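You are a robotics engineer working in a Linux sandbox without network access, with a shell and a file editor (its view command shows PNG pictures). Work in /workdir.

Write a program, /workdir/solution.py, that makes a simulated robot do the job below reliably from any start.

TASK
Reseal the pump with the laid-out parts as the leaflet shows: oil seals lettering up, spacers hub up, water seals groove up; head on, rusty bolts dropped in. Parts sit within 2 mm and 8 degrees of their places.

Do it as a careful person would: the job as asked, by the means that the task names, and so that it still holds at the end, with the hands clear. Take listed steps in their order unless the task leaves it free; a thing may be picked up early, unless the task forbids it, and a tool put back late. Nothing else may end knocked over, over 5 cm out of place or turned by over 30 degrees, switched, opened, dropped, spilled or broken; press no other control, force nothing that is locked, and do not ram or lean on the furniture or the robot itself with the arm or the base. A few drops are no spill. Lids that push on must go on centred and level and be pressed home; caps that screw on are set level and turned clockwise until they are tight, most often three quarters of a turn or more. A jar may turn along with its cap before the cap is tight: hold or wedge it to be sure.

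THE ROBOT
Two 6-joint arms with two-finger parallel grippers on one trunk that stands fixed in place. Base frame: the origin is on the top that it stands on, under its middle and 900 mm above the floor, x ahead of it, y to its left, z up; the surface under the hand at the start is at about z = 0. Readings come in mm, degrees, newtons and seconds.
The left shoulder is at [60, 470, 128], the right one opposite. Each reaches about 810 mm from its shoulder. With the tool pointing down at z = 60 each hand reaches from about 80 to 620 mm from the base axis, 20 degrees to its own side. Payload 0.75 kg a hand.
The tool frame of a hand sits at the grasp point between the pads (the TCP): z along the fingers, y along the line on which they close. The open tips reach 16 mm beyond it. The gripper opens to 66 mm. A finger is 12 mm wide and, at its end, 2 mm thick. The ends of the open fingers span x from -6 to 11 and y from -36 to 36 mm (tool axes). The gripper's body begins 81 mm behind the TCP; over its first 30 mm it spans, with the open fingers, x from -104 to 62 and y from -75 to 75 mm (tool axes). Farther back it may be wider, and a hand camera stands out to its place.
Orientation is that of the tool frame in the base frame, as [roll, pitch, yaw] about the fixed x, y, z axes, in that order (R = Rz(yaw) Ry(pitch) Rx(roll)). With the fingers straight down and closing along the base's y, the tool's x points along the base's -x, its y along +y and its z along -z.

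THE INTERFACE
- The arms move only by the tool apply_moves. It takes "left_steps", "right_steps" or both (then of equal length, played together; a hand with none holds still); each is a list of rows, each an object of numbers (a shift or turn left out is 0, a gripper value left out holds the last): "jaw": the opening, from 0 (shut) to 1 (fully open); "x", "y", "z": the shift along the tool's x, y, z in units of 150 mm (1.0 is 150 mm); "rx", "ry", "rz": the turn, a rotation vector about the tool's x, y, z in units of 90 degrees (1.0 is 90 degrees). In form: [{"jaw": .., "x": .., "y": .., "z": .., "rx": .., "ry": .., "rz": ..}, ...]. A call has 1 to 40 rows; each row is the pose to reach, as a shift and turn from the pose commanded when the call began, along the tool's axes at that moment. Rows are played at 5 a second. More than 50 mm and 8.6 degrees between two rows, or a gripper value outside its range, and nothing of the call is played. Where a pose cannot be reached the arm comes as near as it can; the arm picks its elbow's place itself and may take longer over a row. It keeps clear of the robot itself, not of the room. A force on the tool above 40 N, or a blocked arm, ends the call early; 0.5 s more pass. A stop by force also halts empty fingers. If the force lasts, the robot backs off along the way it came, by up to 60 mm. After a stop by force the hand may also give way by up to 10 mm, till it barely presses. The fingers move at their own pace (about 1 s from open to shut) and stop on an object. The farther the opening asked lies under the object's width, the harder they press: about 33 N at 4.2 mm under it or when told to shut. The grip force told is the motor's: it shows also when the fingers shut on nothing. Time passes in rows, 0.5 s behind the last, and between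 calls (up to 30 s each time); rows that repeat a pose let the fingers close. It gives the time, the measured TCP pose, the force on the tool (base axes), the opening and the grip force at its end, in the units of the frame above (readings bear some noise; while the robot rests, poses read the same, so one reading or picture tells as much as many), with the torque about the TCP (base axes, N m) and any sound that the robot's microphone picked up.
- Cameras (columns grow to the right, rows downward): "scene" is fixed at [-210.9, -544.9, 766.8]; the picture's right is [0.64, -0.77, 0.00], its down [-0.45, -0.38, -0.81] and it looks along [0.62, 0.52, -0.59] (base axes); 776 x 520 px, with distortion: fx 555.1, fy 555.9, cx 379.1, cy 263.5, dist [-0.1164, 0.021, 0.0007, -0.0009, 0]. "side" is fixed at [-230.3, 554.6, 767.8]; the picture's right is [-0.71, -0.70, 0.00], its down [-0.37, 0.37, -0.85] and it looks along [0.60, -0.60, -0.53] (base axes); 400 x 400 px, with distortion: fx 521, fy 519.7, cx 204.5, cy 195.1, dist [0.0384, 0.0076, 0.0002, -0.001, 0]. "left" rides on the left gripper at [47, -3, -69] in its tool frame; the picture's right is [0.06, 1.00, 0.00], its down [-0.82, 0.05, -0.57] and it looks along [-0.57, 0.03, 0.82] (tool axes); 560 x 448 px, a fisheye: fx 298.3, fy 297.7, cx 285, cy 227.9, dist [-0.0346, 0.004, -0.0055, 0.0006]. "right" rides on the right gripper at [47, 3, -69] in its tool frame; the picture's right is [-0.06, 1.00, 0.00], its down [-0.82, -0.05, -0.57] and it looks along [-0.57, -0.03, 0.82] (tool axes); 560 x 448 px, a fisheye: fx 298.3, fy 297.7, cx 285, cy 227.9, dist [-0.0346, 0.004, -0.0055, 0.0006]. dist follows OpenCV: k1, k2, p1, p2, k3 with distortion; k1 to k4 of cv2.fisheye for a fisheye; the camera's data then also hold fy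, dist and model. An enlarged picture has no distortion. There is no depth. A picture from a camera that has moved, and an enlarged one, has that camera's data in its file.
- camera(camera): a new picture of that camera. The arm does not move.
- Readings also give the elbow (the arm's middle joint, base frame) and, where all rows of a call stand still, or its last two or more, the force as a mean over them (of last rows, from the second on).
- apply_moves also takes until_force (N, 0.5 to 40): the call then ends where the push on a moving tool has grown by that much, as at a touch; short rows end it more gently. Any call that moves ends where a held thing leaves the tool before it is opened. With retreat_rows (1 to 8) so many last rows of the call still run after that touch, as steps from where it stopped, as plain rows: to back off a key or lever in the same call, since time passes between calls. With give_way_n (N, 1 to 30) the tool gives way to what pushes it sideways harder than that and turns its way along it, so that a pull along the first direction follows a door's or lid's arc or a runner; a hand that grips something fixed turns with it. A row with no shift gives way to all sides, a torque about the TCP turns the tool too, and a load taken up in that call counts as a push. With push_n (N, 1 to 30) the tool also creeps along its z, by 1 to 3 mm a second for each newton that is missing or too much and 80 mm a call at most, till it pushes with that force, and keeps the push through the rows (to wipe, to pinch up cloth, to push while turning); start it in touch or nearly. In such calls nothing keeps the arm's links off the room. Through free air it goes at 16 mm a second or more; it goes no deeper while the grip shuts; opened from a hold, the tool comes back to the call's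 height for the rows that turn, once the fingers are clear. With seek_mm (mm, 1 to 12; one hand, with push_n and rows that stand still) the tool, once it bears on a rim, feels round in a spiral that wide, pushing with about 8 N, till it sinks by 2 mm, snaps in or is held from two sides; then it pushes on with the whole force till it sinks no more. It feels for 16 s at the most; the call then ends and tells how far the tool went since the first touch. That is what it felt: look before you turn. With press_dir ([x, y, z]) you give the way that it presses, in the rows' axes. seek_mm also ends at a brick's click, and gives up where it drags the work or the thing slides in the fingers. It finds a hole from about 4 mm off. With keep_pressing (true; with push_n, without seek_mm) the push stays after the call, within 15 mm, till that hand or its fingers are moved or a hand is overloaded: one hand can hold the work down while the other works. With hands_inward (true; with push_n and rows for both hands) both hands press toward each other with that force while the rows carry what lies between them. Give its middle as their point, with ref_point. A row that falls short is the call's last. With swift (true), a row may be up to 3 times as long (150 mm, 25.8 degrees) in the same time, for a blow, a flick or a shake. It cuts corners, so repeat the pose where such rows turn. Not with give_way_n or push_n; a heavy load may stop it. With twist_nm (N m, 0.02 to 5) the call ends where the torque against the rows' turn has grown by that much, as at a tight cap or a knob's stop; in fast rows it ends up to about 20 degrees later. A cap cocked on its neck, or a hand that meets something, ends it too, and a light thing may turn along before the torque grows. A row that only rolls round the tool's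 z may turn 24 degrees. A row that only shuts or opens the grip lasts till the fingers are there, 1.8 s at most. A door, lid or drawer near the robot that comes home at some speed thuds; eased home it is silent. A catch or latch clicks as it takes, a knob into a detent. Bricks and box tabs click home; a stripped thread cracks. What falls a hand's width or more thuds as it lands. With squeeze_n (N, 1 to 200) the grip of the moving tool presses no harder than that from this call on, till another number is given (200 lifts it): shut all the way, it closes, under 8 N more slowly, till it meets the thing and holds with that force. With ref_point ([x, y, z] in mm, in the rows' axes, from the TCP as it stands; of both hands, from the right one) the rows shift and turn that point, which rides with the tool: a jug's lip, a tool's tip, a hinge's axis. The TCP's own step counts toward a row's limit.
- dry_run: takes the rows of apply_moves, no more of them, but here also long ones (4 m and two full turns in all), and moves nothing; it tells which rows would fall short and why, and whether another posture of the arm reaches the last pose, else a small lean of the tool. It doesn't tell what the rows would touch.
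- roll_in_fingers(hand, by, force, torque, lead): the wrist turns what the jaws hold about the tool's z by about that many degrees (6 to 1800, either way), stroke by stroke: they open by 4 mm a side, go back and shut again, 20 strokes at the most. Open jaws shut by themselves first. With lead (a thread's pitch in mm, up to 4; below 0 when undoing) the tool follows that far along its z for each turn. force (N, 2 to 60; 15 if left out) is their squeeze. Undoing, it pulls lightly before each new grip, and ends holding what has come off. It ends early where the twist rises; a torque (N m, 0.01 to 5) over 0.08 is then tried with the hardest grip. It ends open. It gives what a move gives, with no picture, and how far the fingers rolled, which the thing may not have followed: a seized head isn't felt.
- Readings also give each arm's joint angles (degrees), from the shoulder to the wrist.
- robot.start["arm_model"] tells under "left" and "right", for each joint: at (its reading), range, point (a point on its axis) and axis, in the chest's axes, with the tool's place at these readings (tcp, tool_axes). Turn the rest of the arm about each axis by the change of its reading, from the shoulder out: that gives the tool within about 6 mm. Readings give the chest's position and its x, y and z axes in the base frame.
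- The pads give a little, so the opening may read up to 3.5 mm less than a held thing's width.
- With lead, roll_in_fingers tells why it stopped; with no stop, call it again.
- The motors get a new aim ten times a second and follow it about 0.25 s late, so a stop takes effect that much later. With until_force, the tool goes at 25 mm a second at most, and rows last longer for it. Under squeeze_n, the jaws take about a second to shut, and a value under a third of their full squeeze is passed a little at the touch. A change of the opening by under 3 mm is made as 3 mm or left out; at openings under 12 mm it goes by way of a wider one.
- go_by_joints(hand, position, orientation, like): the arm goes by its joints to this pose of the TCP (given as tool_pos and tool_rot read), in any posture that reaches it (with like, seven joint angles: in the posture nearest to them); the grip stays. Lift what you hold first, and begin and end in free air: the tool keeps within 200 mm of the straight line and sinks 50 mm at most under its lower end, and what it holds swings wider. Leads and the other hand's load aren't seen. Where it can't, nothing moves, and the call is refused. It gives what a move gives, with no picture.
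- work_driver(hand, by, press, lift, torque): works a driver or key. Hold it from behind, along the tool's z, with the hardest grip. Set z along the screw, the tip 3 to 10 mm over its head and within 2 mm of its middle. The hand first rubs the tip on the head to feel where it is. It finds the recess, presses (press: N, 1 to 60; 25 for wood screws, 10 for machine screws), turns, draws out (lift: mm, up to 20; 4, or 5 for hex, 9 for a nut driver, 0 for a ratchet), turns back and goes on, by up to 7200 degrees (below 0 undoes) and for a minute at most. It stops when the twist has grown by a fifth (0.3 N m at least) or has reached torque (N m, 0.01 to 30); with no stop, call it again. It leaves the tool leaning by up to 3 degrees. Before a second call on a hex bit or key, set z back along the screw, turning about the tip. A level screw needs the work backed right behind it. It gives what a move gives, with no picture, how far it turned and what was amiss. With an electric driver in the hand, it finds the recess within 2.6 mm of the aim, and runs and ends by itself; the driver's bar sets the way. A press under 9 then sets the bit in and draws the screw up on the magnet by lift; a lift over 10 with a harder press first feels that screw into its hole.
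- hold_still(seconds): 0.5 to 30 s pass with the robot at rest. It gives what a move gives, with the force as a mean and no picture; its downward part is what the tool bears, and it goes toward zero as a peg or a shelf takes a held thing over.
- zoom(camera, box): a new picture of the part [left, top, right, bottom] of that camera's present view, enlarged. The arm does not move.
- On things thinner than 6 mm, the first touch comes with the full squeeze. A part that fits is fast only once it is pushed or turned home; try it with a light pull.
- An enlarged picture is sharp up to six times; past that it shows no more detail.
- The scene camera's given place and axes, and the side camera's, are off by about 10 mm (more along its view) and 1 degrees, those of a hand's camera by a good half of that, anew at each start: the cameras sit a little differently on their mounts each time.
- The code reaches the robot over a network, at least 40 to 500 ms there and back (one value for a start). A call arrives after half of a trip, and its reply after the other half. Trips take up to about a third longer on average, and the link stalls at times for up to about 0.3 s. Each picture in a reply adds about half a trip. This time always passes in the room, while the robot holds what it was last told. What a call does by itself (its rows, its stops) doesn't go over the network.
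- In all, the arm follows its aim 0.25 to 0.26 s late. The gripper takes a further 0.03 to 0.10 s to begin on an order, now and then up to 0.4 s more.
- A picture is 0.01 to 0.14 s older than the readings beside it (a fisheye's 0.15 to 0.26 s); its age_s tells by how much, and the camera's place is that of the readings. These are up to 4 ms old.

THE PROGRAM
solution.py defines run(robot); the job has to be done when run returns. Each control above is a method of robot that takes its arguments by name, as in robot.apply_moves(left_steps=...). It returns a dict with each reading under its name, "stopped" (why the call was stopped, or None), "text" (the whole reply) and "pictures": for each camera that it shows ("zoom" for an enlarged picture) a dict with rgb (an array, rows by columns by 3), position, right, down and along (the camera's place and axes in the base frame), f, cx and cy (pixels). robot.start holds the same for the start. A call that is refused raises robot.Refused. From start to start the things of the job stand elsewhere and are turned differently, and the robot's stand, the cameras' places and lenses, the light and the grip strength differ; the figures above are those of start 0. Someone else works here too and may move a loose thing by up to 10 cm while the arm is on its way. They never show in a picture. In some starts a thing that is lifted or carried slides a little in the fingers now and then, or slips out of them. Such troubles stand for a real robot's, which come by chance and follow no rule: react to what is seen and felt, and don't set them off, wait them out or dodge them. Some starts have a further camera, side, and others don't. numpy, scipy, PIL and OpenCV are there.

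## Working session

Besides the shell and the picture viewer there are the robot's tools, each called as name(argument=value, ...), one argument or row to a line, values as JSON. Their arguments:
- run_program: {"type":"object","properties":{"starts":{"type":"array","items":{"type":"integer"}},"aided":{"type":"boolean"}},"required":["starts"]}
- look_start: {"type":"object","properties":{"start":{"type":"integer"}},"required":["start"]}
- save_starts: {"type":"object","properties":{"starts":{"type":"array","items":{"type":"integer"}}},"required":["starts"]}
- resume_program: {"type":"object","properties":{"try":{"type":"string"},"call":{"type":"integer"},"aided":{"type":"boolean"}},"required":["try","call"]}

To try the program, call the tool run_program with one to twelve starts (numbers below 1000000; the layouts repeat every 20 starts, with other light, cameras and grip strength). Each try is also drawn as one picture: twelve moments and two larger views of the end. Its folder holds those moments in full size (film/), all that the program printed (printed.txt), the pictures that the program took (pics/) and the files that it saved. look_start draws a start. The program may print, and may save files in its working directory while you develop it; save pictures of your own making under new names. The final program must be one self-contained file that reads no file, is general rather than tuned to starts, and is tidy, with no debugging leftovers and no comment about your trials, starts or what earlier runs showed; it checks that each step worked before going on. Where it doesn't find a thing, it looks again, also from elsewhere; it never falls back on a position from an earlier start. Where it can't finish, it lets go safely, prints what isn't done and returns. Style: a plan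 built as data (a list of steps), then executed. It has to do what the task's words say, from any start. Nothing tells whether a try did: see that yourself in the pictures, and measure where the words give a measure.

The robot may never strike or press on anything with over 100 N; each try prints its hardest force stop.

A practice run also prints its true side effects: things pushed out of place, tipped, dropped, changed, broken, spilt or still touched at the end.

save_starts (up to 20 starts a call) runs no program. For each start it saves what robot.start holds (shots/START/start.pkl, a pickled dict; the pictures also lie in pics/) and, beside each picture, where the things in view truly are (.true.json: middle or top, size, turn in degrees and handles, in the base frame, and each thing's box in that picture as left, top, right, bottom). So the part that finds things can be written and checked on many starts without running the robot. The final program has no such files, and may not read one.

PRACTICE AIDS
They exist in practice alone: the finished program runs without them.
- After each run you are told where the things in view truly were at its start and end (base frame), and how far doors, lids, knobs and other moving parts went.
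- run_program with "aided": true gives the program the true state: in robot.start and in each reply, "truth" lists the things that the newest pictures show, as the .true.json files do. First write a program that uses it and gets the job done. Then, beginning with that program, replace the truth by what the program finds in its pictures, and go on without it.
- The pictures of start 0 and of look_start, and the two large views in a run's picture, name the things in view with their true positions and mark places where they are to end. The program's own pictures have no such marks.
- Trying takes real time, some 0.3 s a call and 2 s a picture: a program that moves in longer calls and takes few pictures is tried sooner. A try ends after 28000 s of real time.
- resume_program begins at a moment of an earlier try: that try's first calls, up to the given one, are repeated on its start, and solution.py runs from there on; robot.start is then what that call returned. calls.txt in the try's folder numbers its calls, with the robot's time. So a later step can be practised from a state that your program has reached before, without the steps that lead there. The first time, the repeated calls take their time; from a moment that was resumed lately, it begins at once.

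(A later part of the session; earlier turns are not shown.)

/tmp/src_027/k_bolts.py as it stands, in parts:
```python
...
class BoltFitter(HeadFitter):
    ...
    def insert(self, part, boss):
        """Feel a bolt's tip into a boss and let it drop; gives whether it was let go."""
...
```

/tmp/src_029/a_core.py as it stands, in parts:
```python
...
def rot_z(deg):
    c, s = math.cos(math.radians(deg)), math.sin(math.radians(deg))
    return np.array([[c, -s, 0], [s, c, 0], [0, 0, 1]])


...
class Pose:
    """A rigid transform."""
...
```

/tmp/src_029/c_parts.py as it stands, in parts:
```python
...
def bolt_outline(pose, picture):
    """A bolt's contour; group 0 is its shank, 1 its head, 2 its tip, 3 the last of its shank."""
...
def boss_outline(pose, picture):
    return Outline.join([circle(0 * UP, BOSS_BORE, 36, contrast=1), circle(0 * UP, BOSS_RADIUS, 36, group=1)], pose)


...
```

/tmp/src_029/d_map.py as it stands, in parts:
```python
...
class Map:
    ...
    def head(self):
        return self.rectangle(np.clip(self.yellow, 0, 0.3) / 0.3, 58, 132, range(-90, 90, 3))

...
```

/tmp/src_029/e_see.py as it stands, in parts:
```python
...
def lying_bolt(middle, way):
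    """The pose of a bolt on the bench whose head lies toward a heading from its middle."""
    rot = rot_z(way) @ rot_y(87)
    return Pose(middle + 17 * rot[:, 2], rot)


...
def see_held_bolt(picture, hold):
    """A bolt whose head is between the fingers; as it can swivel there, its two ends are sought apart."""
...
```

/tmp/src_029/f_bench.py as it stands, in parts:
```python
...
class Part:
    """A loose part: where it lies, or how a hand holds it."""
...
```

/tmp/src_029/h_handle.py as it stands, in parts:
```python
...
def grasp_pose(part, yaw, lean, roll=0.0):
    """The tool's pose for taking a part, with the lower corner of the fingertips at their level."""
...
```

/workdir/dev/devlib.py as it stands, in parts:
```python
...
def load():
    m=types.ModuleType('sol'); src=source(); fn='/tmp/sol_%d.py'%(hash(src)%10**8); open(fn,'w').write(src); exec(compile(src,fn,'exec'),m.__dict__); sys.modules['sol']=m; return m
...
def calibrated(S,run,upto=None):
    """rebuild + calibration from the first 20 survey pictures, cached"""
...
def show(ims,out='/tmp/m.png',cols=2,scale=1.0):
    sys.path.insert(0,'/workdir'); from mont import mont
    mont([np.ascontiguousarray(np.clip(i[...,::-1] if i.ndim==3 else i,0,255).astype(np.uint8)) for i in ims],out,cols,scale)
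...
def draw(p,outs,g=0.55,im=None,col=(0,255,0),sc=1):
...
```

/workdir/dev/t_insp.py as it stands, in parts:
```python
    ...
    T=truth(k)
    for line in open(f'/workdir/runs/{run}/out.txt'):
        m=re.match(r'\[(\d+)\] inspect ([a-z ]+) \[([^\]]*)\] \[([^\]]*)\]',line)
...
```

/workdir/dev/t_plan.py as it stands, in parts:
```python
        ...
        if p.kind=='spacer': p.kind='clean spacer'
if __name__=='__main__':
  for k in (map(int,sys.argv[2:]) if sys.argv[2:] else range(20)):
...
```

```bash
cd /workdir; cat /tmp/t.py; python /tmp/t.py 029 | cut -c1-210; cat dev/multi.py; cat /tmp/seg.sh; ls runs | tail -15
```

```text
import re,glob,sys,numpy as np
num=lambda s:[float(x) for x in re.findall(r'-?\d+\.?\d*',s)]
for f in sorted(glob.glob('/workdir/runs/%s_*/out.txt'%sys.argv[1])):
    L=open(f).read().split('\n'); row=None
    for l in L:
        if '] hold bolt' in l: h=num(l)
        if '] boss ' in l:
            v=num(l); row='%s:%d b%d w%d/%d hs%.2f sw%.0f bs%.1f'%(f.split('/')[3][-2:],v[0],v[1],v[6],v[7],h[8],h[7],v[5]); tips=[]
        if '] tip' in l: tips.append(num(l)[1:])
        if row and ('] missed' in l or 'RESULT bolt' in l):
            print(row,'MISS' if 'missed' in l else 'ok  ',' '.join('(%.1f %.1f %.1f)'%tuple(t) for t in tips)); row=None
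30:478 b0 w15/-1 hs0.63 sw4 bs1.0 MISS (-1.4 -0.8 -2.7) (-0.9 -0.9 -3.2) (1.8 0.4 -3.8) (1.7 2.1 -3.1) (1.3 0.8 -3.2)
30:493 b0 w-110/1 hs0.71 sw2 bs1.0 ok   (2.7 -2.4 -0.0) (3.2 -1.4 -0.0) (3.3 1.6 -0.2) (1.4 2.5 -7.2) (0.7 0.6 -8.2)
30:537 b1 w-115/1 hs0.74 sw1 bs1.0 MISS (0.5 -1.4 -0.1) (0.4 0.5 -3.8) (1.2 1.4 -3.9) (1.9 1.8 -4.2)
30:549 b1 w-100/1 hs0.83 sw2 bs1.0 MISS (0.5 -1.7 -0.3) (0.6 1.0 -1.5) (0.8 1.0 -3.9) (1.6 1.2 -4.1)
30:562 b1 w-100/1 hs0.75 sw2 bs1.0 ok   (0.1 -0.0 -0.8) (0.1 0.3 -3.9) (1.2 1.1 -4.1) (0.2 0.2 -12.0)
30:588 b2 w30/1 hs0.70 sw2 bs1.0 ok   (-1.0 -1.6 0.8) (-0.8 1.1 0.1) (-1.1 2.1 -6.8) (-1.2 1.5 -12.1)
30:623 b3 w40/1 hs0.63 sw2 bs1.0 ok   (-0.1 -2.3 0.4) (-0.3 0.8 -1.3) (-0.6 1.8 -5.7) (-0.4 0.8 -10.2)
30:664 b4 w55/1 hs0.73 sw1 bs1.0 ok   (-1.1 -2.9 0.9) (-0.1 0.5 -0.9) (-0.3 1.1 -6.7) (-0.6 0.8 -11.5)
31:437 b0 w-120/1 hs0.73 sw2 bs1.0 MISS (-0.3 -0.9 -0.7) (1.1 2.1 -1.7) (0.9 2.2 -5.6) (0.9 1.3 -10.1)
31:451 b0 w-120/1 hs0.67 sw2 bs1.0 MISS (-0.6 -0.7 0.3) (0.7 0.7 -1.1) (1.4 1.7 -5.3) (0.7 0.3 -9.3)
31:465 b0 w-120/1 hs0.72 sw2 bs1.0 ok   (0.3 -0.1 -1.4) (0.1 0.3 -1.8) (0.6 1.3 -4.7) (0.3 0.8 -8.6)
31:490 b1 w-155/-1 hs0.60 sw2 bs1.0 MISS (-0.7 -1.9 0.7) (-0.5 -0.1 -1.6) (-0.1 0.4 -3.0) (0.0 0.0 -3.2)
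31:503 b1 w-155/-1 hs0.68 sw0 bs1.0 ok   (-0.6 -2.7 1.3) (-0.7 0.1 -1.1) (-0.6 0.6 -6.2) (-0.7 -0.2 -11.2)
31:540 b2 w60/1 hs0.70 sw1 bs1.0 ok   (-0.6 -2.5 0.5) (-0.8 0.6 -1.6) (-0.7 1.2 -6.0) (-0.9 0.3 -10.2)
31:572 b3 w55/1 hs0.62 sw2 bs1.0 ok   (-0.6 -3.6 2.5) (-0.8 -0.1 0.8) (-0.8 0.1 -4.6) (-0.3 -0.1 -10.8)
31:606 b4 w45/1 hs0.81 sw2 bs1.0 ok   (-0.1 -3.2 0.5) (-0.3 0.0 -0.9) (-0.4 1.2 -5.7) (-0.3 -0.1 -9.6)
32:391 b0 w-120/1 hs0.65 sw1 bs0.9 ok   (-0.3 -1.2 0.8) (-0.6 1.9 -1.6) (-0.3 2.0 -5.2) (-0.5 1.0 -9.6)
32:411 b1 w-35/1 hs0.55 sw0 bs0.9 MISS (0.4 -1.5 -2.2) (0.8 -0.7 -2.8) (0.1 4.0 -2.6) (0.2 4.2 -4.1) (3.3 3.6 -4.4)
32:462 b1 w-30/1 hs0.58 sw1 bs0.9 MISS (0.5 -1.7 -2.8) (0.6 -1.3 -3.6) (0.8 -1.3 -3.8) (0.9 -1.3 -3.9) (1.6 0.2 -1.5) (1.1 8.1 -2.9) (3.3 6.9 -3.0)
32:506 b1 w-60/1 hs0.63 sw1 bs0.7 ok   (0.7 -2.4 -0.5) (0.9 0.6 -2.3) (0.5 1.2 -4.8) (1.1 0.4 -9.3)
32:544 b2 w60/1 hs0.73 sw0 bs0.9 ok   (-0.6 -3.0 0.3) (-0.6 -0.0 -1.1) (-0.3 0.5 -5.5) (-0.7 0.1 -11.5)
32:615 b3 w60/1 hs0.44 sw4 bs0.6 MISS (-0.6 -2.2 -2.2) (-1.2 0.3 -1.8) (-1.7 1.1 -5.8) (-0.2 -0.8 -6.7)
32:629 b3 w65/1 hs0.49 sw3 bs0.8 MISS (-1.0 -2.9 -1.6) (-1.0 0.6 -2.0) (-1.8 0.6 -5.9) (-0.3 -1.4 -6.2)
32:640 b3 w65/1 hs0.48 sw2 bs0.6 MISS (-1.0 -2.4 -2.5) (-0.4 0.2 -0.8) (-2.2 0.3 -5.6) (-0.8 -1.3 -6.2)
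32:653 b3 w70/1 hs0.44 sw8 bs0.6 MISS (-0.8 -2.3 -2.3) (-1.8 0.4 -1.8) (-2.1 1.6 -6.5) (-3.3 -0.2 -11.1)
32:665 b3 w65/1 hs0.44 sw3 bs0.6 MISS (-1.0 -2.5 -2.4) (-1.5 1.0 -2.4) (-1.3 1.5 -6.4) (-0.7 -1.7 -6.5)
32:678 b3 w70/1 hs0.47 sw0 bs0.4 MISS (-0.9 -1.6 -3.5) (-0.3 1.9 -2.0) (-1.7 1.7 -5.8) (-0.1 -0.1 -6.6)
32:691 b3 w70/1 hs0.40 sw2 bs0.4 MISS (-1.4 -2.2 -2.7) (-1.9 1.8 -2.9) (-2.2 0.8 -6.2) (-2.6 -0.2 -11.5)
32:703 b3 w70/1 hs0.40 sw0 bs0.5 MISS (-0.9 -2.7 -2.8) (-1.8 1.4 -1.9) (-1.4 1.1 -5.7) (-2.3 0.1 -10.8)
32:716 b3 w70/1 hs0.41 sw0 bs0.5 MISS (-1.1 -1.7 -2.8) (-1.8 1.3 -1.8) (-1.7 1.2 -5.8) (-2.2 0.6 -11.2)
32:728 b3 w70/1 hs0.46 sw0 bs0.5 MISS (-0.7 -1.9 -2.4) (-1.7 0.6 -2.4) (-1.2 1.6 -6.2) (-2.3 0.3 -11.4)
32:853 b4 w60/1 hs0.62 sw1 bs0.8 MISS (0.0 -1.7 -1.9) (-0.3 1.1 -0.3) (-0.8 0.6 -1.0)
32:865 b4 w60/1 hs0.66 sw0 bs0.7 ok   (0.5 -2.2 -1.2) (0.5 0.6 -0.5) (0.0 0.6 -5.7) (0.0 -0.7 -9.8)
34:399 b0 w-120/1 hs0.76 sw1 bs1.0 MISS (-1.2 0.1 -0.8) (-1.0 4.9 -2.2) (-0.2 4.8 -3.0) (0.4 4.9 -3.1)
34:412 b0 w-120/1 hs0.74 sw1 bs1.0 MISS (-0.1 -0.1 -0.9) (-0.9 5.2 -1.8) (0.0 5.1 -2.5) (1.2 5.2 -3.0)
34:422 b0 w-120/1 hs0.56 sw3 bs1.0 MISS (-0.3 0.3 1.0) (-0.1 3.7 -2.2) (0.8 4.5 -3.2) (0.8 3.8 -3.4)
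34:432 b0 w-120/1 hs0.60 sw1 bs1.0 MISS (-0.3 -0.3 -1.3) (-0.6 6.0 -2.4) (0.4 4.7 -2.8) (1.4 4.4 -3.3)
34:445 b0 w-120/1 hs0.58 sw2 bs1.0 MISS (-0.8 0.4 -1.3) (-0.9 4.1 -2.1) (0.2 4.8 -3.0) (1.3 4.6 -3.2)
34:458 b0 w-120/1 hs0.52 sw2 bs1.0 MISS (-0.3 0.5 -1.8) (0.1 5.3 -2.4) (0.7 4.9 -2.9) (1.6 4.8 -3.3)
34:468 b0 w-155/-1 hs0.55 sw2 bs1.0 MISS (-1.7 -3.3 0.2) (-0.8 0.0 -1.6) (-1.9 -0.0 -2.5) (-0.2 -1.8 -3.3)
34:481 b0 w-155/-1 hs0.53 sw4 bs1.0 MISS (-1.1 -2.6 -0.8) (-0.1 -0.1 -2.1) (-1.9 0.6 -2.6) (-0.8 -0.7 -3.3)
34:507 b0 w-120/1 hs0.82 sw1 bs1.0 MISS (-0.4 -0.3 -1.9) (-0.2 4.1 -3.4) (0.2 4.1 -6.7) (-0.3 2.2 -10.5)
34:529 b1 w-60/1 hs0.66 sw1 bs1.0 MISS (1.2 -0.4 -3.2) (2.8 0.8 -4.0) (3.2 1.2 -6.8) (2.6 1.0 -9.6)
34:540 b1 w-35/1 hs0.64 sw4 bs1.0 ok   (2.4 -0.6 -4.4) (1.9 -0.2 -3.1) (3.0 0.4 -7.2) (3.3 0.3 -7.1)
34:575 b2 w60/1 hs0.67 sw1 bs0.9 ok   (-0.1 -3.1 -0.4) (-0.3 -0.4 -2.2) (-0.5 1.2 -2.1) (-0.3 1.2 -6.5) (-0.9 -1.4 -12.6)
34:653 b3 w60/1 hs0.64 sw2 bs1.0 ok   (-0.2 -4.6 -1.3) (0.0 -1.5 -2.4) (0.0 0.1 -3.0) (-0.6 0.2 -7.1) (-0.7 -1.0 -11.4)
34:689 b4 w40/1 hs0.69 sw2 bs1.0 ok   (2.0 -5.3 -0.6) (0.7 -1.1 -2.3) (0.1 -0.0 -2.0) (0.1 0.4 -6.6) (-0.3 -0.8 -12.7)
37:514 b0 w-120/1 hs0.79 sw2 bs1.0 MISS (0.7 -1.2 -3.7) (1.3 -0.6 -3.1) (1.2 1.6 -3.5) (1.5 3.0 -5.0) (0.7 0.7 -11.2)
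37:527 b0 w-120/1 hs0.76 sw0 bs1.0 MISS (0.3 -0.7 -2.5) (0.9 0.3 -2.6) (1.2 1.2 -5.4) (1.2 0.6 -10.8)
37:539 b0 w-120/1 hs0.66 sw1 bs1.0 MISS (-0.2 0.1 -0.2) (-0.6 2.3 -0.9) (-0.1 4.0 -2.0) (0.6 4.4 -2.2)
37:550 b0 w-120/1 hs0.65 sw1 bs1.0 MISS (0.6 -0.6 -2.1) (0.7 0.5 -2.5) (0.8 1.4 -5.0) (0.9 1.1 -8.4)
37:564 b0 w-120/1 hs0.69 sw1 bs1.0 MISS (0.2 -1.3 -3.8) (0.7 -1.2 -5.0) (0.8 1.5 -5.5) (1.1 3.1 -5.3) (1.2 1.1 -9.8)
37:578 b0 w-125/1 hs0.67 sw2 bs1.0 MISS (-0.4 0.4 0.2) (0.1 2.1 -0.1) (1.1 4.5 -0.9)
37:590 b0 w-125/1 hs0.78 sw1 bs1.0 ok   (0.1 -0.7 -3.0) (0.1 0.8 -2.5) (0.3 1.5 -4.8) (0.3 1.3 -8.7)
37:612 b1 w-115/1 hs0.79 sw0 bs1.0 MISS (-0.7 -0.5 -1.2) (-0.8 4.0 -2.0) (0.8 4.8 -2.7) (0.7 5.0 -2.8)
37:625 b1 w-115/1 hs0.57 sw1 bs1.0 MISS (-0.7 1.0 1.1) (-0.7 3.0 -1.5) (0.6 4.5 -2.5) (1.1 5.1 -2.7)
37:637 b1 w-115/1 hs0.62 sw0 bs1.0 ok   (-0.0 -0.7 -2.9) (0.5 -0.4 -3.5) (0.2 1.5 -3.5) (0.7 2.8 -4.9) (0.6 1.7 -9.6)
37:671 b2 w45/1 hs0.59 sw1 bs1.0 MISS (-0.2 -3.2 -1.5) (0.0 -0.5 -1.6) (-0.1 1.1 -0.9) (-1.1 1.1 -1.9) (3.1 -2.5 -2.9)
37:681 b2 w20/-1 hs0.55 sw7 bs1.0 MISS (-0.3 -0.2 -2.0) (1.0 0.5 -2.4) (1.4 1.4 -6.5) (2.9 1.9 -6.3)
37:692 b2 w60/1 hs0.57 sw2 bs0.9 MISS (-0.4 -2.9 -2.0) (-0.5 -0.3 -1.7) (-0.0 1.1 -1.5) (-0.7 2.1 -1.5) (-1.3 -1.6 -1.8)
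37:706 b2 w70/1 hs0.61 sw1 bs0.9 MISS (-0.2 -2.0 -3.5) (-0.6 -0.9 -2.2) (0.3 1.0 -1.4) (-0.8 2.1 -1.4)
37:719 b2 w70/1 hs0.60 sw2 bs0.9 MISS (-0.4 -2.5 -1.4) (-0.3 -0.7 -2.3) (0.2 1.2 -0.7) (-1.7 2.3 -1.2)
37:729 b2 w55/1 hs0.55 sw1 bs1.0 MISS (-0.6 -3.1 -1.3) (-0.5 -0.8 -1.2) (-0.5 -0.3 -0.7) (-0.4 0.8 -1.0)
37:740 b2 w65/1 hs0.66 sw1 bs1.0 MISS (-0.8 -2.0 -3.3) (-0.3 -1.6 -2.8) (0.1 0.5 -0.2) (-0.4 1.4 -0.8)
37:751 b2 w65/1 hs0.63 sw1 bs1.0 MISS (-0.8 -4.0 -0.3) (-1.0 -1.4 -1.6) (-0.2 -0.3 -1.1) (0.9 0.9 -0.6) (-0.1 2.4 -0.6)
37:765 b2 w65/1 hs0.61 sw1 bs1.0 ok   (-0.1 -2.5 -1.1) (-0.3 -0.7 -0.9) (-0.1 -0.1 -0.6) (-0.2 -0.2 -5.0) (-0.9 -1.5 -11.3)
38:837 b0 w-120/1 hs0.60 sw1 bs1.0 MISS (-0.6 -1.6 -2.7) (-0.8 4.0 -3.0) (-0.1 3.3 -4.8) (-0.5 3.1 -5.1)
38:847 b0 w-125/1 hs0.75 sw1 bs1.0 MISS (-0.3 -1.7 -2.1) (-0.4 2.7 -3.3) (0.5 2.7 -4.3) (0.4 2.9 -5.0)
38:856 b0 w-115/1 hs0.63 sw1 bs1.0 MISS (-0.6 -2.3 -2.5) (-0.6 3.4 -3.4) (0.2 2.7 -4.1) (1.0 3.3 -4.6)
38:866 b0 w-115/1 hs0.63 sw1 bs1.0 MISS (-0.5 -0.3 -2.2) (0.1 3.3 -2.2) (0.8 3.0 -4.0) (1.4 3.4 -4.5)
38:876 b0 w-120/1 hs0.54 sw0 bs1.0 MISS (-0.6 -0.2 -3.0) (-0.3 1.3 -2.8) (0.6 3.5 -3.8) (0.5 3.5 -4.1)
38:887 b0 w-120/1 hs0.56 sw0 bs1.0 MISS (0.6 -1.8 -2.7) (-0.1 1.6 -2.1) (0.9 2.2 -3.5) (1.6 3.1 -4.2)
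38:898 b0 w-120/1 hs0.55 sw1 bs1.0 MISS (-0.1 -1.2 -2.8) (-0.2 3.7 -1.8) (0.5 2.9 -3.6) (0.5 3.0 -4.2)
38:907 b0 w-120/1 hs0.61 sw0 bs1.0 MISS (-0.2 -0.4 -0.7) (-0.7 3.8 -2.5) (0.8 2.9 -3.4) (1.5 3.4 -4.1)
38:917 b0 w-120/1 hs0.63 sw0 bs1.0 ok   (0.3 -1.7 -2.1) (0.6 0.8 -2.8) (0.7 1.9 -4.2) (0.6 1.8 -8.1)
38:936 b1 w-115/1 hs0.78 sw1 bs1.0 ok   (-0.1 -1.1 -0.8) (-0.1 1.9 -1.0) (0.0 3.4 -3.3) (-0.4 1.5 -10.0)
38:972 b2 w50/1 hs0.72 sw1 bs0.9 ok   (-0.8 -2.3 -1.6) (0.2 0.6 -1.4) (-0.5 0.1 -2.7) (0.1 -1.5 -8.3)
39:580 b0 w-115/1 hs0.74 sw1 bs1.0 MISS (0.0 -1.1 0.5) (1.4 1.7 -2.4) (1.4 1.5 -6.3) (1.1 0.8 -9.7)
39:590 b0 w-120/1 hs0.69 sw3 bs1.0 ok   (-0.4 -0.9 -0.0) (-0.5 0.1 -2.6) (0.0 1.2 -6.3) (-0.8 0.2 -12.0)
39:623 b1 w-115/1 hs0.72 sw2 bs1.0 ok   (-0.0 -0.2 0.6) (-0.5 1.4 -2.3) (-0.3 2.1 -6.0) (-0.7 1.5 -9.5)
39:643 b2 w60/1 hs0.56 sw1 bs1.0 MISS (-0.1 -2.8 -2.0) (-0.2 1.1 -1.9) (-1.4 1.7 -3.0) (-1.1 -0.4 -3.2)
39:654 b2 w65/1 hs0.56 sw3 bs1.0 MISS (-1.0 -2.5 -1.3) (-1.9 0.3 -1.8) (-2.5 2.2 -2.8) (-2.8 -0.1 -2.9)
39:665 b2 w65/1 hs0.52 sw1 bs0.9 ok   (-0.3 -2.0 -1.8) (0.2 0.2 -2.6) (-0.1 1.4 -6.4) (0.6 1.0 -11.9)
39:697 b3 w55/1 hs0.74 sw0 bs1.0 ok   (0.0 -2.6 0.7) (-0.5 0.1 -0.9) (-0.4 0.7 -6.3) (-0.7 -0.5 -11.3)
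39:730 b4 w50/1 hs0.73 sw1 bs1.0 ok   (-0.2 -2.7 0.7) (-0.9 0.3 -1.1) (-0.4 1.1 -6.6) (-0.7 -0.2 -11.3)
53:452 b0 w-120/1 hs0.63 sw0 bs0.9 ok   (0.4 -1.9 -1.9) (-0.1 0.3 -2.8) (-0.1 1.4 -5.2) (-0.0 0.4 -10.7)
53:473 b1 w-85/1 hs0.65 sw1 bs0.9 ok   (-0.6 -0.8 -2.3) (0.4 0.1 -2.6) (0.6 1.1 -4.6) (-0.1 0.5 -10.8)
53:508 b2 w50/1 hs0.56 sw2 bs0.9 MISS (-0.4 -2.8 -1.4) (-0.0 1.0 -1.5) (0.1 1.1 -5.5) (-0.1 -0.8 -5.7)
53:519 b2 w80/1 hs0.61 sw0 bs1.0 MISS (-0.1 -1.8 -1.2) (-0.1 0.2 -1.7) (-0.9 1.2 -1.4)
53:527 b2 w75/1 hs0.58 sw2 bs1.0 ok   (-0.2 -2.0 -0.6) (0.3 0.3 -1.7) (0.2 0.9 -5.9) (-0.3 0.4 -10.8)
53:561 b3 w60/1 hs0.68 sw0 bs0.9 ok   (-0.1 -3.1 0.6) (-0.4 0.6 -1.0) (-0.3 0.9 -5.4) (-0.7 -0.3 -10.7)
53:593 b4 w45/1 hs0.53 sw1 bs0.9 ok   (0.0 -2.6 -1.1) (-0.0 0.4 -1.2) (0.1 1.0 -6.0) (-0.4 0.6 -11.6)
import sys; sys.path.insert(0,'/workdir/dev')
from devlib import *
import cv2
cols,sc=int(sys.argv[1]),float(sys.argv[2]); ims=[]
for a in sys.argv[3:]:
    run,sel=a.split(':'); L=readlog(run); ns=[]
    for s in sel.split(','):
        b=s.split('-'); ns+=range(int(b[0]),min(int(b[-1])+1,len(L)))
    for n in ns:
        if L[n][2].get('pictures') and n:
            im=gam(list(dec(L[n][2])['pictures'].values())[0]['rgb']).copy()
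            im=cv2.copyMakeBorder(im,0,max(0,560-im.shape[0]),0,max(0,560-im.shape[1]),0)[:560,:560].copy()
            cv2.putText(im,run.split('start')[1]+':'+str(n),(8,34),0,1.2,(0,80,255),3); ims.append(im)
show(ims,'/tmp/m.png',cols,sc)
#!/bin/bash
# seg run from to [width]
awk -F'[][]' -v a=$2 -v b=$3 '$2>=a && $2<=b' /workdir/runs/$1/out.txt | sed -E 's/stopped in row [0-9]+ //; s/\(the readings.*//; s/; the comm.*//; s/ +/ /g; s/\[ /[/g' | cut -c1-${4:-150}
027_start33
027_start36
028_start24
029_start28
029_start29
029_start30
029_start31
029_start32
029_start34
029_start35
029_start37
029_start38
029_start39
029_start53
029_start56
```

```bash
cd /workdir; for s in 31 34 37 39 32 30; do echo == $s; grep -E "missed|shank" runs/029_start$s/out.txt | sed 's/missed.*/M/' | tr '\n' ' '; echo; done
```

```text
== 31
[447] shank 0.17 0.00 [448] M [461] shank 0.33 0.00 [462] M [475] shank 0.67 0.00 [500] M [513] shank 1.00 0.00 [547] shank 1.00 0.00 [578] shank 0.83 0.00 [615] shank 0.67 0.00 
== 34
[409] M [419] M [429] M [442] M [455] M [465] M [478] M [491] M [515] shank 0.50 0.00 [516] M [536] shank 0.33 0.00 [537] M [547] shank 0.83 0.00 [583] shank 1.00 0.00 [661] shank 1.00 0.00 [699] shank 1.00 0.00 
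== 37
[523] shank 0.50 0.00 [524] M [535] shank 0.33 0.00 [536] M [547] M [560] shank 0.33 0.00 [561] M [574] shank 0.50 0.00 [575] M [587] M [599] shank 0.67 0.00 [622] M [634] M [644] shank 0.67 0.00 [678] M [689] M [703] M [716] M [726] M [737] M [748] M [762] M [774] shank 1.00 0.00 
== 39
[586] shank 0.50 0.00 [587] M [596] shank 0.67 0.00 [630] shank 1.00 0.00 [651] M [662] M [672] shank 1.00 0.00 [704] shank 1.00 0.00 [737] shank 1.00 0.00 
== 32
[397] shank 0.83 0.00 [418] M [475] M [516] shank 0.67 0.00 [553] shank 1.00 0.00 [625] shank 1.00 1.00 [626] M [637] M [650] M [661] shank 1.00 1.00 [662] M [674] shank 1.00 1.00 [675] M [687] shank 1.00 1.00 [688] M [699] shank 1.00 1.00 [700] M [712] shank 1.00 1.00 [713] M [724] shank 1.00 1.00 [725] M [738] shank 1.00 1.00 [739] M [862] M [874] shank 1.00 0.00 
== 30
[489] M [504] shank 0.83 0.00 [546] M [559] M [572] shank 1.00 0.00 [596] shank 1.00 0.00 [633] shank 1.00 0.00 [671] shank 0.83 0.00 
```

```bash
cd /workdir; python dev/multi.py 4 0.6 029_start31:447,461,500 029_start34:515,536,409,465 029_start37:523,535,678,689,703 029_start32:625,637,661,418 029_start30:489,546 029_start39:651 029_start53:516 && echo ok
```

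```text
ok
```

View /tmp/m.png

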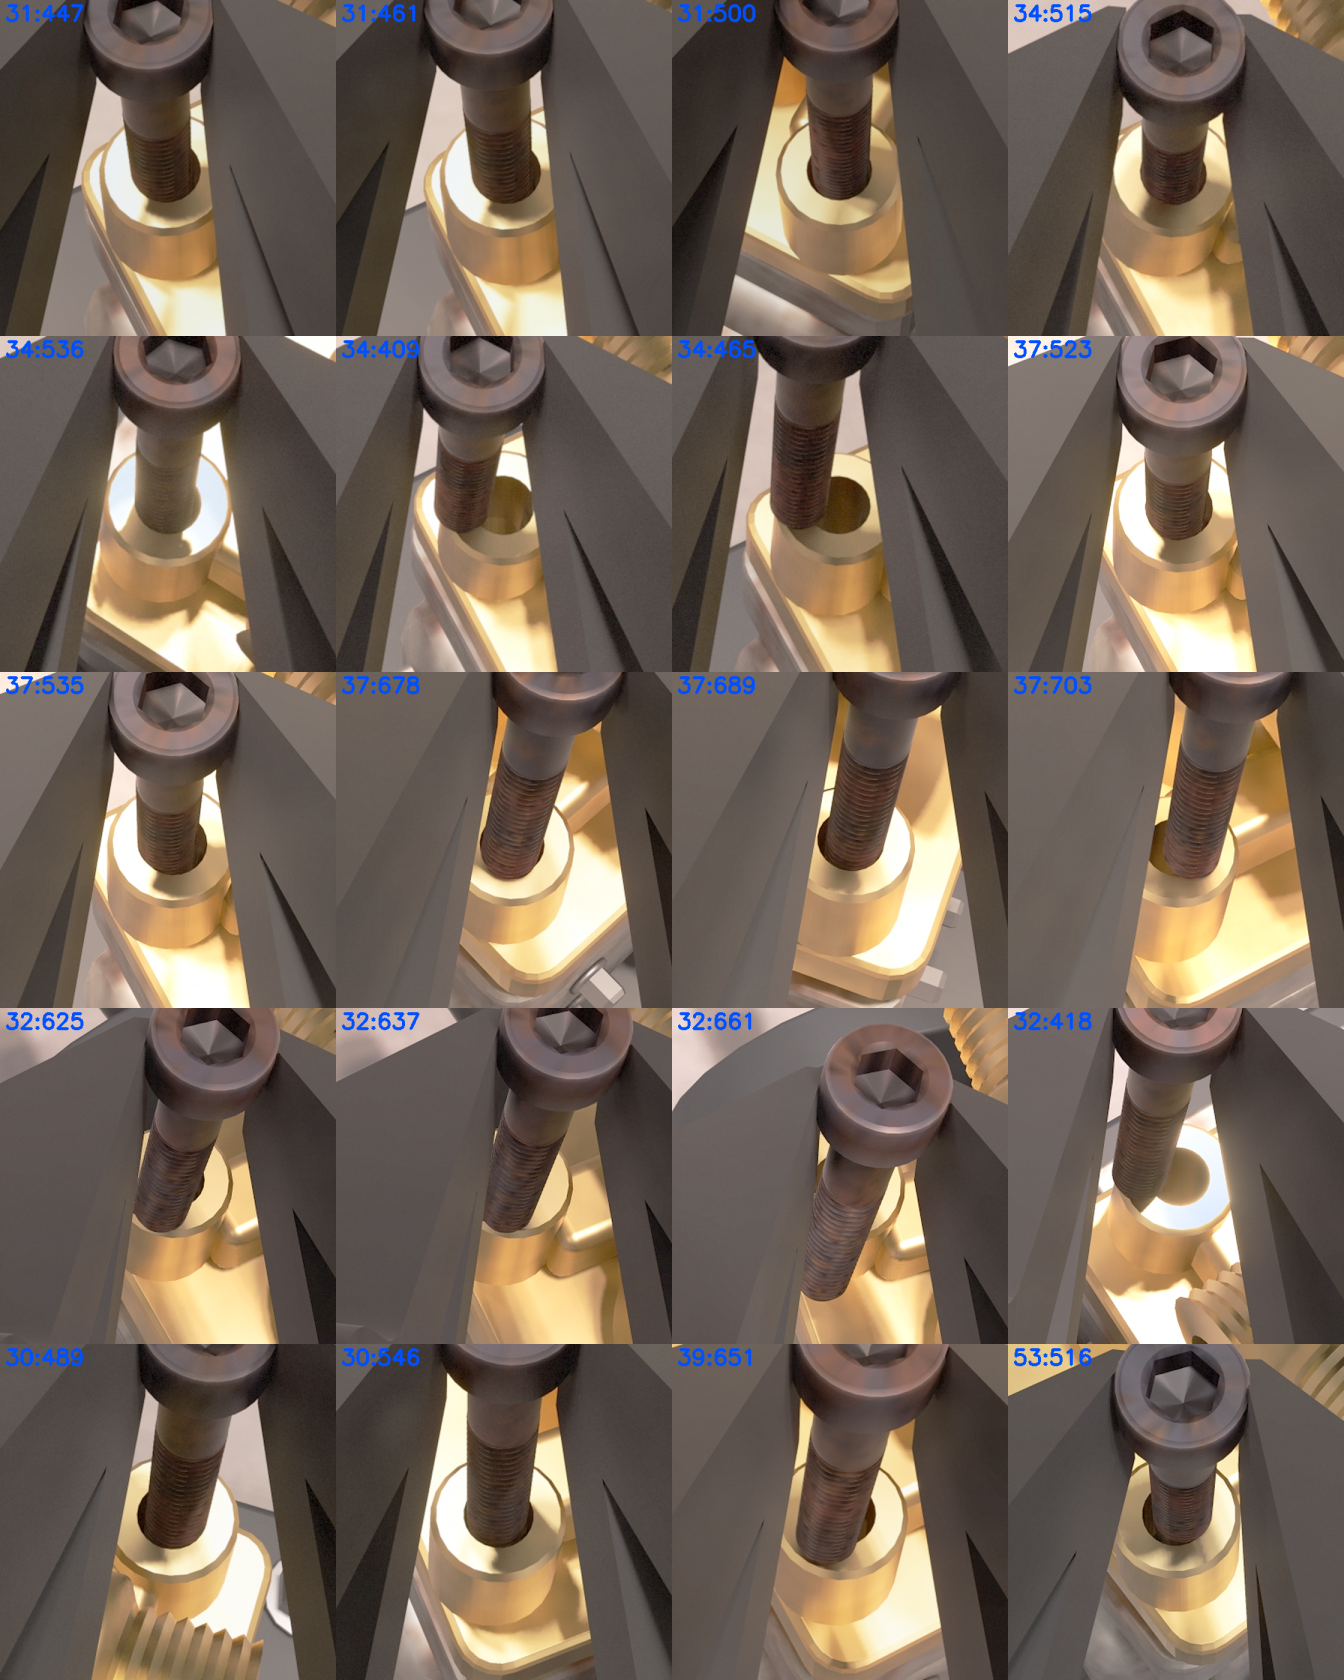

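```bash
cd /workdir; cat dev/boltlib.py; /tmp/seg.sh 029_start32 600 630; /tmp/seg.sh 029_start37 660 693
```

```text
import sys; sys.path.insert(0,'/workdir/dev')
from devlib import *
import cv2
S=load()
def pic(d):
    p=S.Picture.__new__(S.Picture); p.rgb=cv2.imdecode(d['png'],1); p.height,p.width=p.rgb.shape[:2]; p.focal=d['focal']; p.centre=d['centre']; p.dist=None
    p.tool=S.Pose(*d['tool']); p.camera=S.Pose(*d['camera']); p.jaw=d['jaw']; return p
def nominal(d):
    part=S.Part('bolt',S.lying_bolt(S.vec(300,100,4.1),180)); return S.grasp_pose(part,0,d['down'][1],d['down'][2]).inv()@part.pose
def label(im,t):
    im=cv2.copyMakeBorder(im,0,max(0,560-im.shape[0]),0,max(0,560-im.shape[1]),0)[:560,:560].copy()
    for i,l in enumerate(t.split('\n')): cv2.putText(im,l,(8,40+44*i),0,1.4,(255,255,0),3)
    return im
items=pickle.load(open('/tmp/bolts.pkl','rb'))
[605] spacers []
[605] stock [[head [391.57 307.78 109.3 ]] [oil seal [390.81 278.84 88.07]] [oil seal [390.73 337.51 87.41]] [water seal [390.54 278.1 100.3 ]] [oil s
[608] relocate bolt [366.41 126.55 5.02] [-8.16 -4. 0.07] 86.22 0.45
[611] down [0.76 -1.1 3.39] left 176.99 -35 0
[615] hold bolt [5.93 1.35 16.03] [0.32 0.85 -0.01] 3.97 0.44 jaw 8.90
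[615] boss 3 [-0.78 -0.16 -0.07] 0.63 [60 1] [53.98 -7.93 124.6 -55.74 81.92 -41.85]
[621] tip [-0.64 -2.23 -2.19]
[622] tip [-1.23 0.3 -1.78]
[623] tip [-1.74 1.05 -5.78]
[624] tip [-0.16 -0.84 -6.68]
[625] shank 1.00 1.00
[626] missed 8.90
[629] hold bolt [6.03 1.46 16.03] [0.11 0.11 0. ] 2.71 0.49 jaw 8.90
[629] boss 3 [0.23 0.18 -0.1 ] 0.79 [65 1] [55.06 -3.54 122.4 -56.53 87.55 -36.19]
[663] relocate bolt [213.16 -3.12 6.4 ] [-2.17 -1.83 0.56] 87.77 0.66
[667] down [-0.66 0.52 0.77] left -149.43 -35 0
[671] hold bolt [5.45 0.63 13.42] [0.63 0.13 0.19] 1.38 0.59 jaw 8.80
[671] boss 2 [-0.7 -0.1 -0.13] 1.00 [45 1] [66.9 7.24 107.24 -53.15 82.27 -40.98]
[673] tip [-0.25 -3.23 -1.48]
[674] tip [0.03 -0.46 -1.63]
[675] tip [-0.14 1.11 -0.89]
[676] tip [-1.1 1.12 -1.85]
[677] tip [3.14 -2.53 -2.86]
[678] missed 8.90
[681] hold bolt [5.66 0.77 13.42] [0.2 0.14 -0. ] 7.45 0.55 jaw 8.90
[681] boss 2 [-0.15 0.02 0.04] 0.97 [20 -1] [66.15 14. 97.89 -53.52 83.2 -86.1 ]
[685] tip [-0.35 -0.21 -2. ]
[686] tip [0.99 0.45 -2.35]
[687] tip [1.41 1.42 -6.52]
[688] tip [2.94 1.89 -6.26]
[689] missed 8.90
[692] hold bolt [5.67 0.54 13.31] [0.01 -0.23 -0.11] 2.48 0.57 jaw 8.90
[692] boss 2 [1.07 -0.35 -0.02] 0.88 [60 1] [67.81 18.12 97.07 -54.24 96.63 -30.22]
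```

```bash
cd /workdir; cat > dev/b_view.py <<'E'
import sys,re; sys.path.insert(0,'/workdir/dev')
from devlib import *
import cv2
S=load(); S.note=lambda *a:None
num=lambda s:[float(x) for x in re.findall(r'-?\d+\.?\d*',s)]
def label(im,t):
    im=cv2.copyMakeBorder(im,0,max(0,560-im.shape[0]),0,max(0,560-im.shape[1]),0)[:560,:560].copy()
    for i,l in enumerate(t.split('\n')): cv2.putText(im,l,(8,34+38*i),0,1.1,(0,120,255),3)
    return im
def attempts(run):
    """list of dicts: sight picture, hold, boss, approach, result picture"""
    L,arms,P=calibrated(S,run); P={p.n:p for p in P}; out=[]; hold=None; cur=None
    for l in open(f'/workdir/runs/{run}/out.txt'):
        if not l.startswith('['): continue
        v=num(l); n=int(v[0])
        if '] down' in l:
            part=S.Part('bolt',S.lying_bolt(S.vec(300,100,4.1),180)); hold=S.grasp_pose(part,0,-35,0).inv()@part.pose
        if '] hold bolt' in l:
            h0=S.Pose(np.array(v[1:4])-v[4:7],hold.rot); fit=S.see_held_bolt(P[n],h0); hold=P[n].tool.inv()@fit.pose
            cur=dict(n=n,pic=P[n],h0=h0,hold=hold,fit=fit,tips=[],run=run)
        if '] boss ' in l: cur.update(index=int(v[1]),way=v[6],side=v[7]); out.append(cur)
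        if '] tip' in l: cur['tips'].append((n,v[1:]))
        if '] shank' in l: cur['end']=P[n]; cur['ok']=v[1]>.6 and v[2]<.4
        if '] missed' in l: cur['end']=P[n]; cur['ok']=False
    return out
if __name__=='__main__':
    ims=[]
    for a in sys.argv[1:]:
        run,sel=a.split(':'); ns=list(map(int,sel.split(',')))
        for d in attempts(run):
            if d['n'] in ns:
                p=d['pic']; ims.append(label(draw(p,S.bolt_outline(d['fit'].pose,p)),'%s:%d %.2f'%(run[-2:],d['n'],d['fit'].share)))
                e=d['end']; ims.append(label(draw(e,S.bolt_outline(e.tool@d['hold'],e)),'%d'%e.n))
    show(ims,'/tmp/m.png',4,0.75)
E
python dev/b_view.py 029_start32:615,653 029_start37:671,692,729 029_start39:643 029_start34:399,468 && echo ok
```

```text
ok
```

View /tmp/m.png

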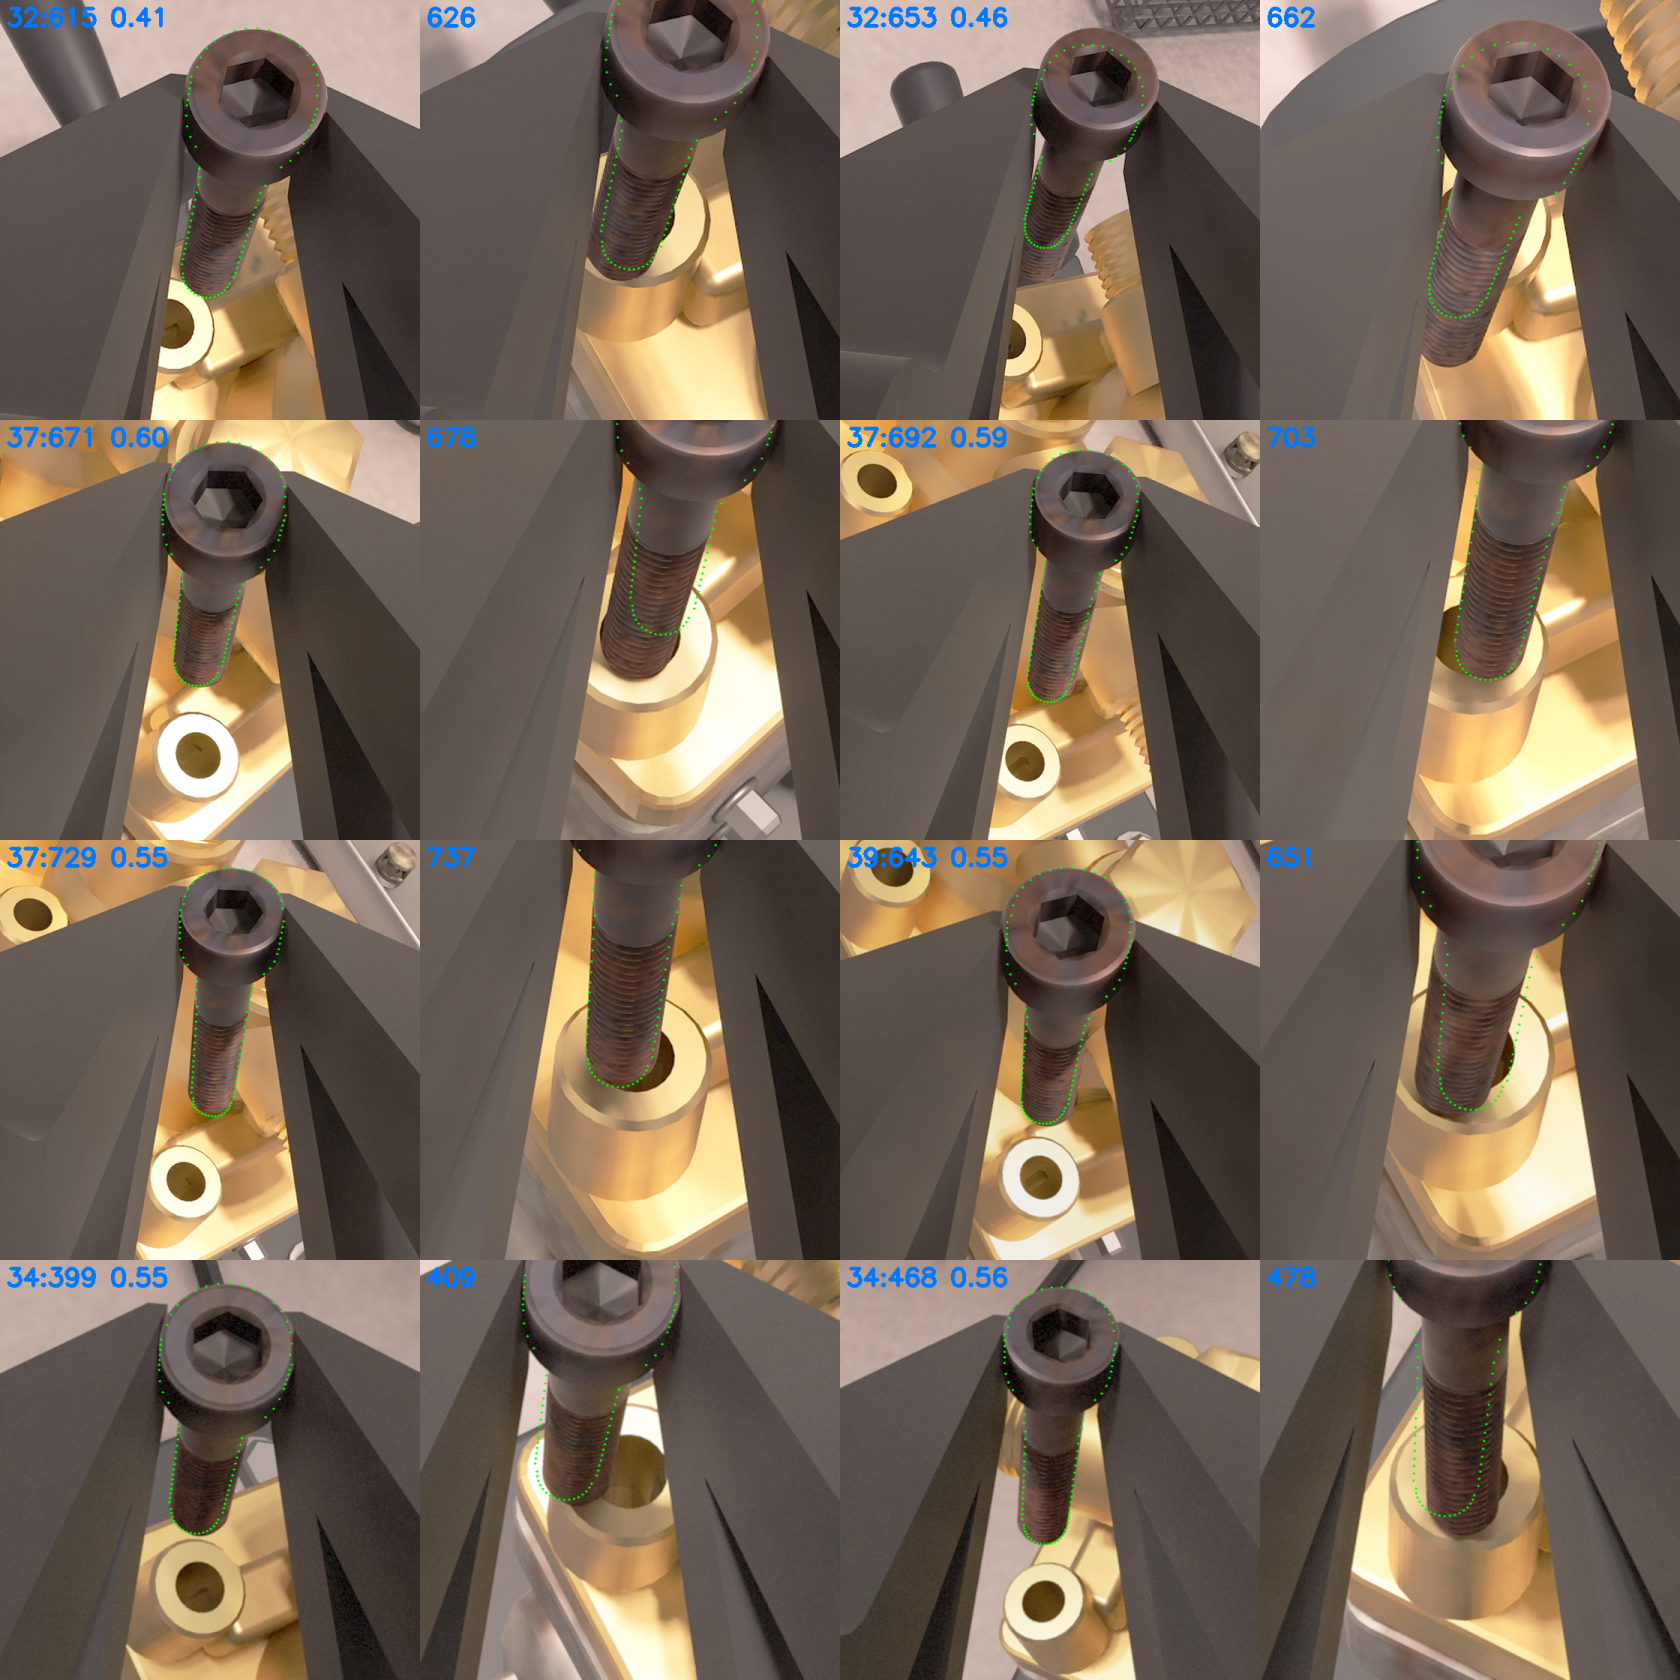

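```bash
cd /workdir; python - <<'E'
import re
s=open('dev/b_view.py').read()
s=s.replace("        if '] down' in l:","        if '] head [' in l: head=S.Pose(v[1:4],S.rot_z(v[7])); bosses={}\n        if '] down' in l:")
s=s.replace("out.append(cur)\n","""out.append(cur); b=bosses.setdefault(cur['index'],head(S.HOLES[cur['index']]+24*S.UP)); b+=np.array(v[2:5])*(v[5]>.6); cur['boss']=b.copy()\n""")
s=s.replace("draw(p,S.bolt_outline(d['fit'].pose,p))","draw(p,[S.bolt_outline(d['fit'].pose,p),S.boss_outline(S.Pose(d['boss'],S.LEVEL),p)])").replace("draw(e,S.bolt_outline(e.tool@d['hold'],e))","draw(e,[S.bolt_outline(e.tool@d['hold'],e),S.boss_outline(S.Pose(d['boss'],S.LEVEL),e)])")
open('dev/b_view.py','w').write(s)
E
python dev/b_view.py  029_start37:671,706,719,729,740,751 029_start39:643 029_start53:519 && echo ok
```

```text
ok
```

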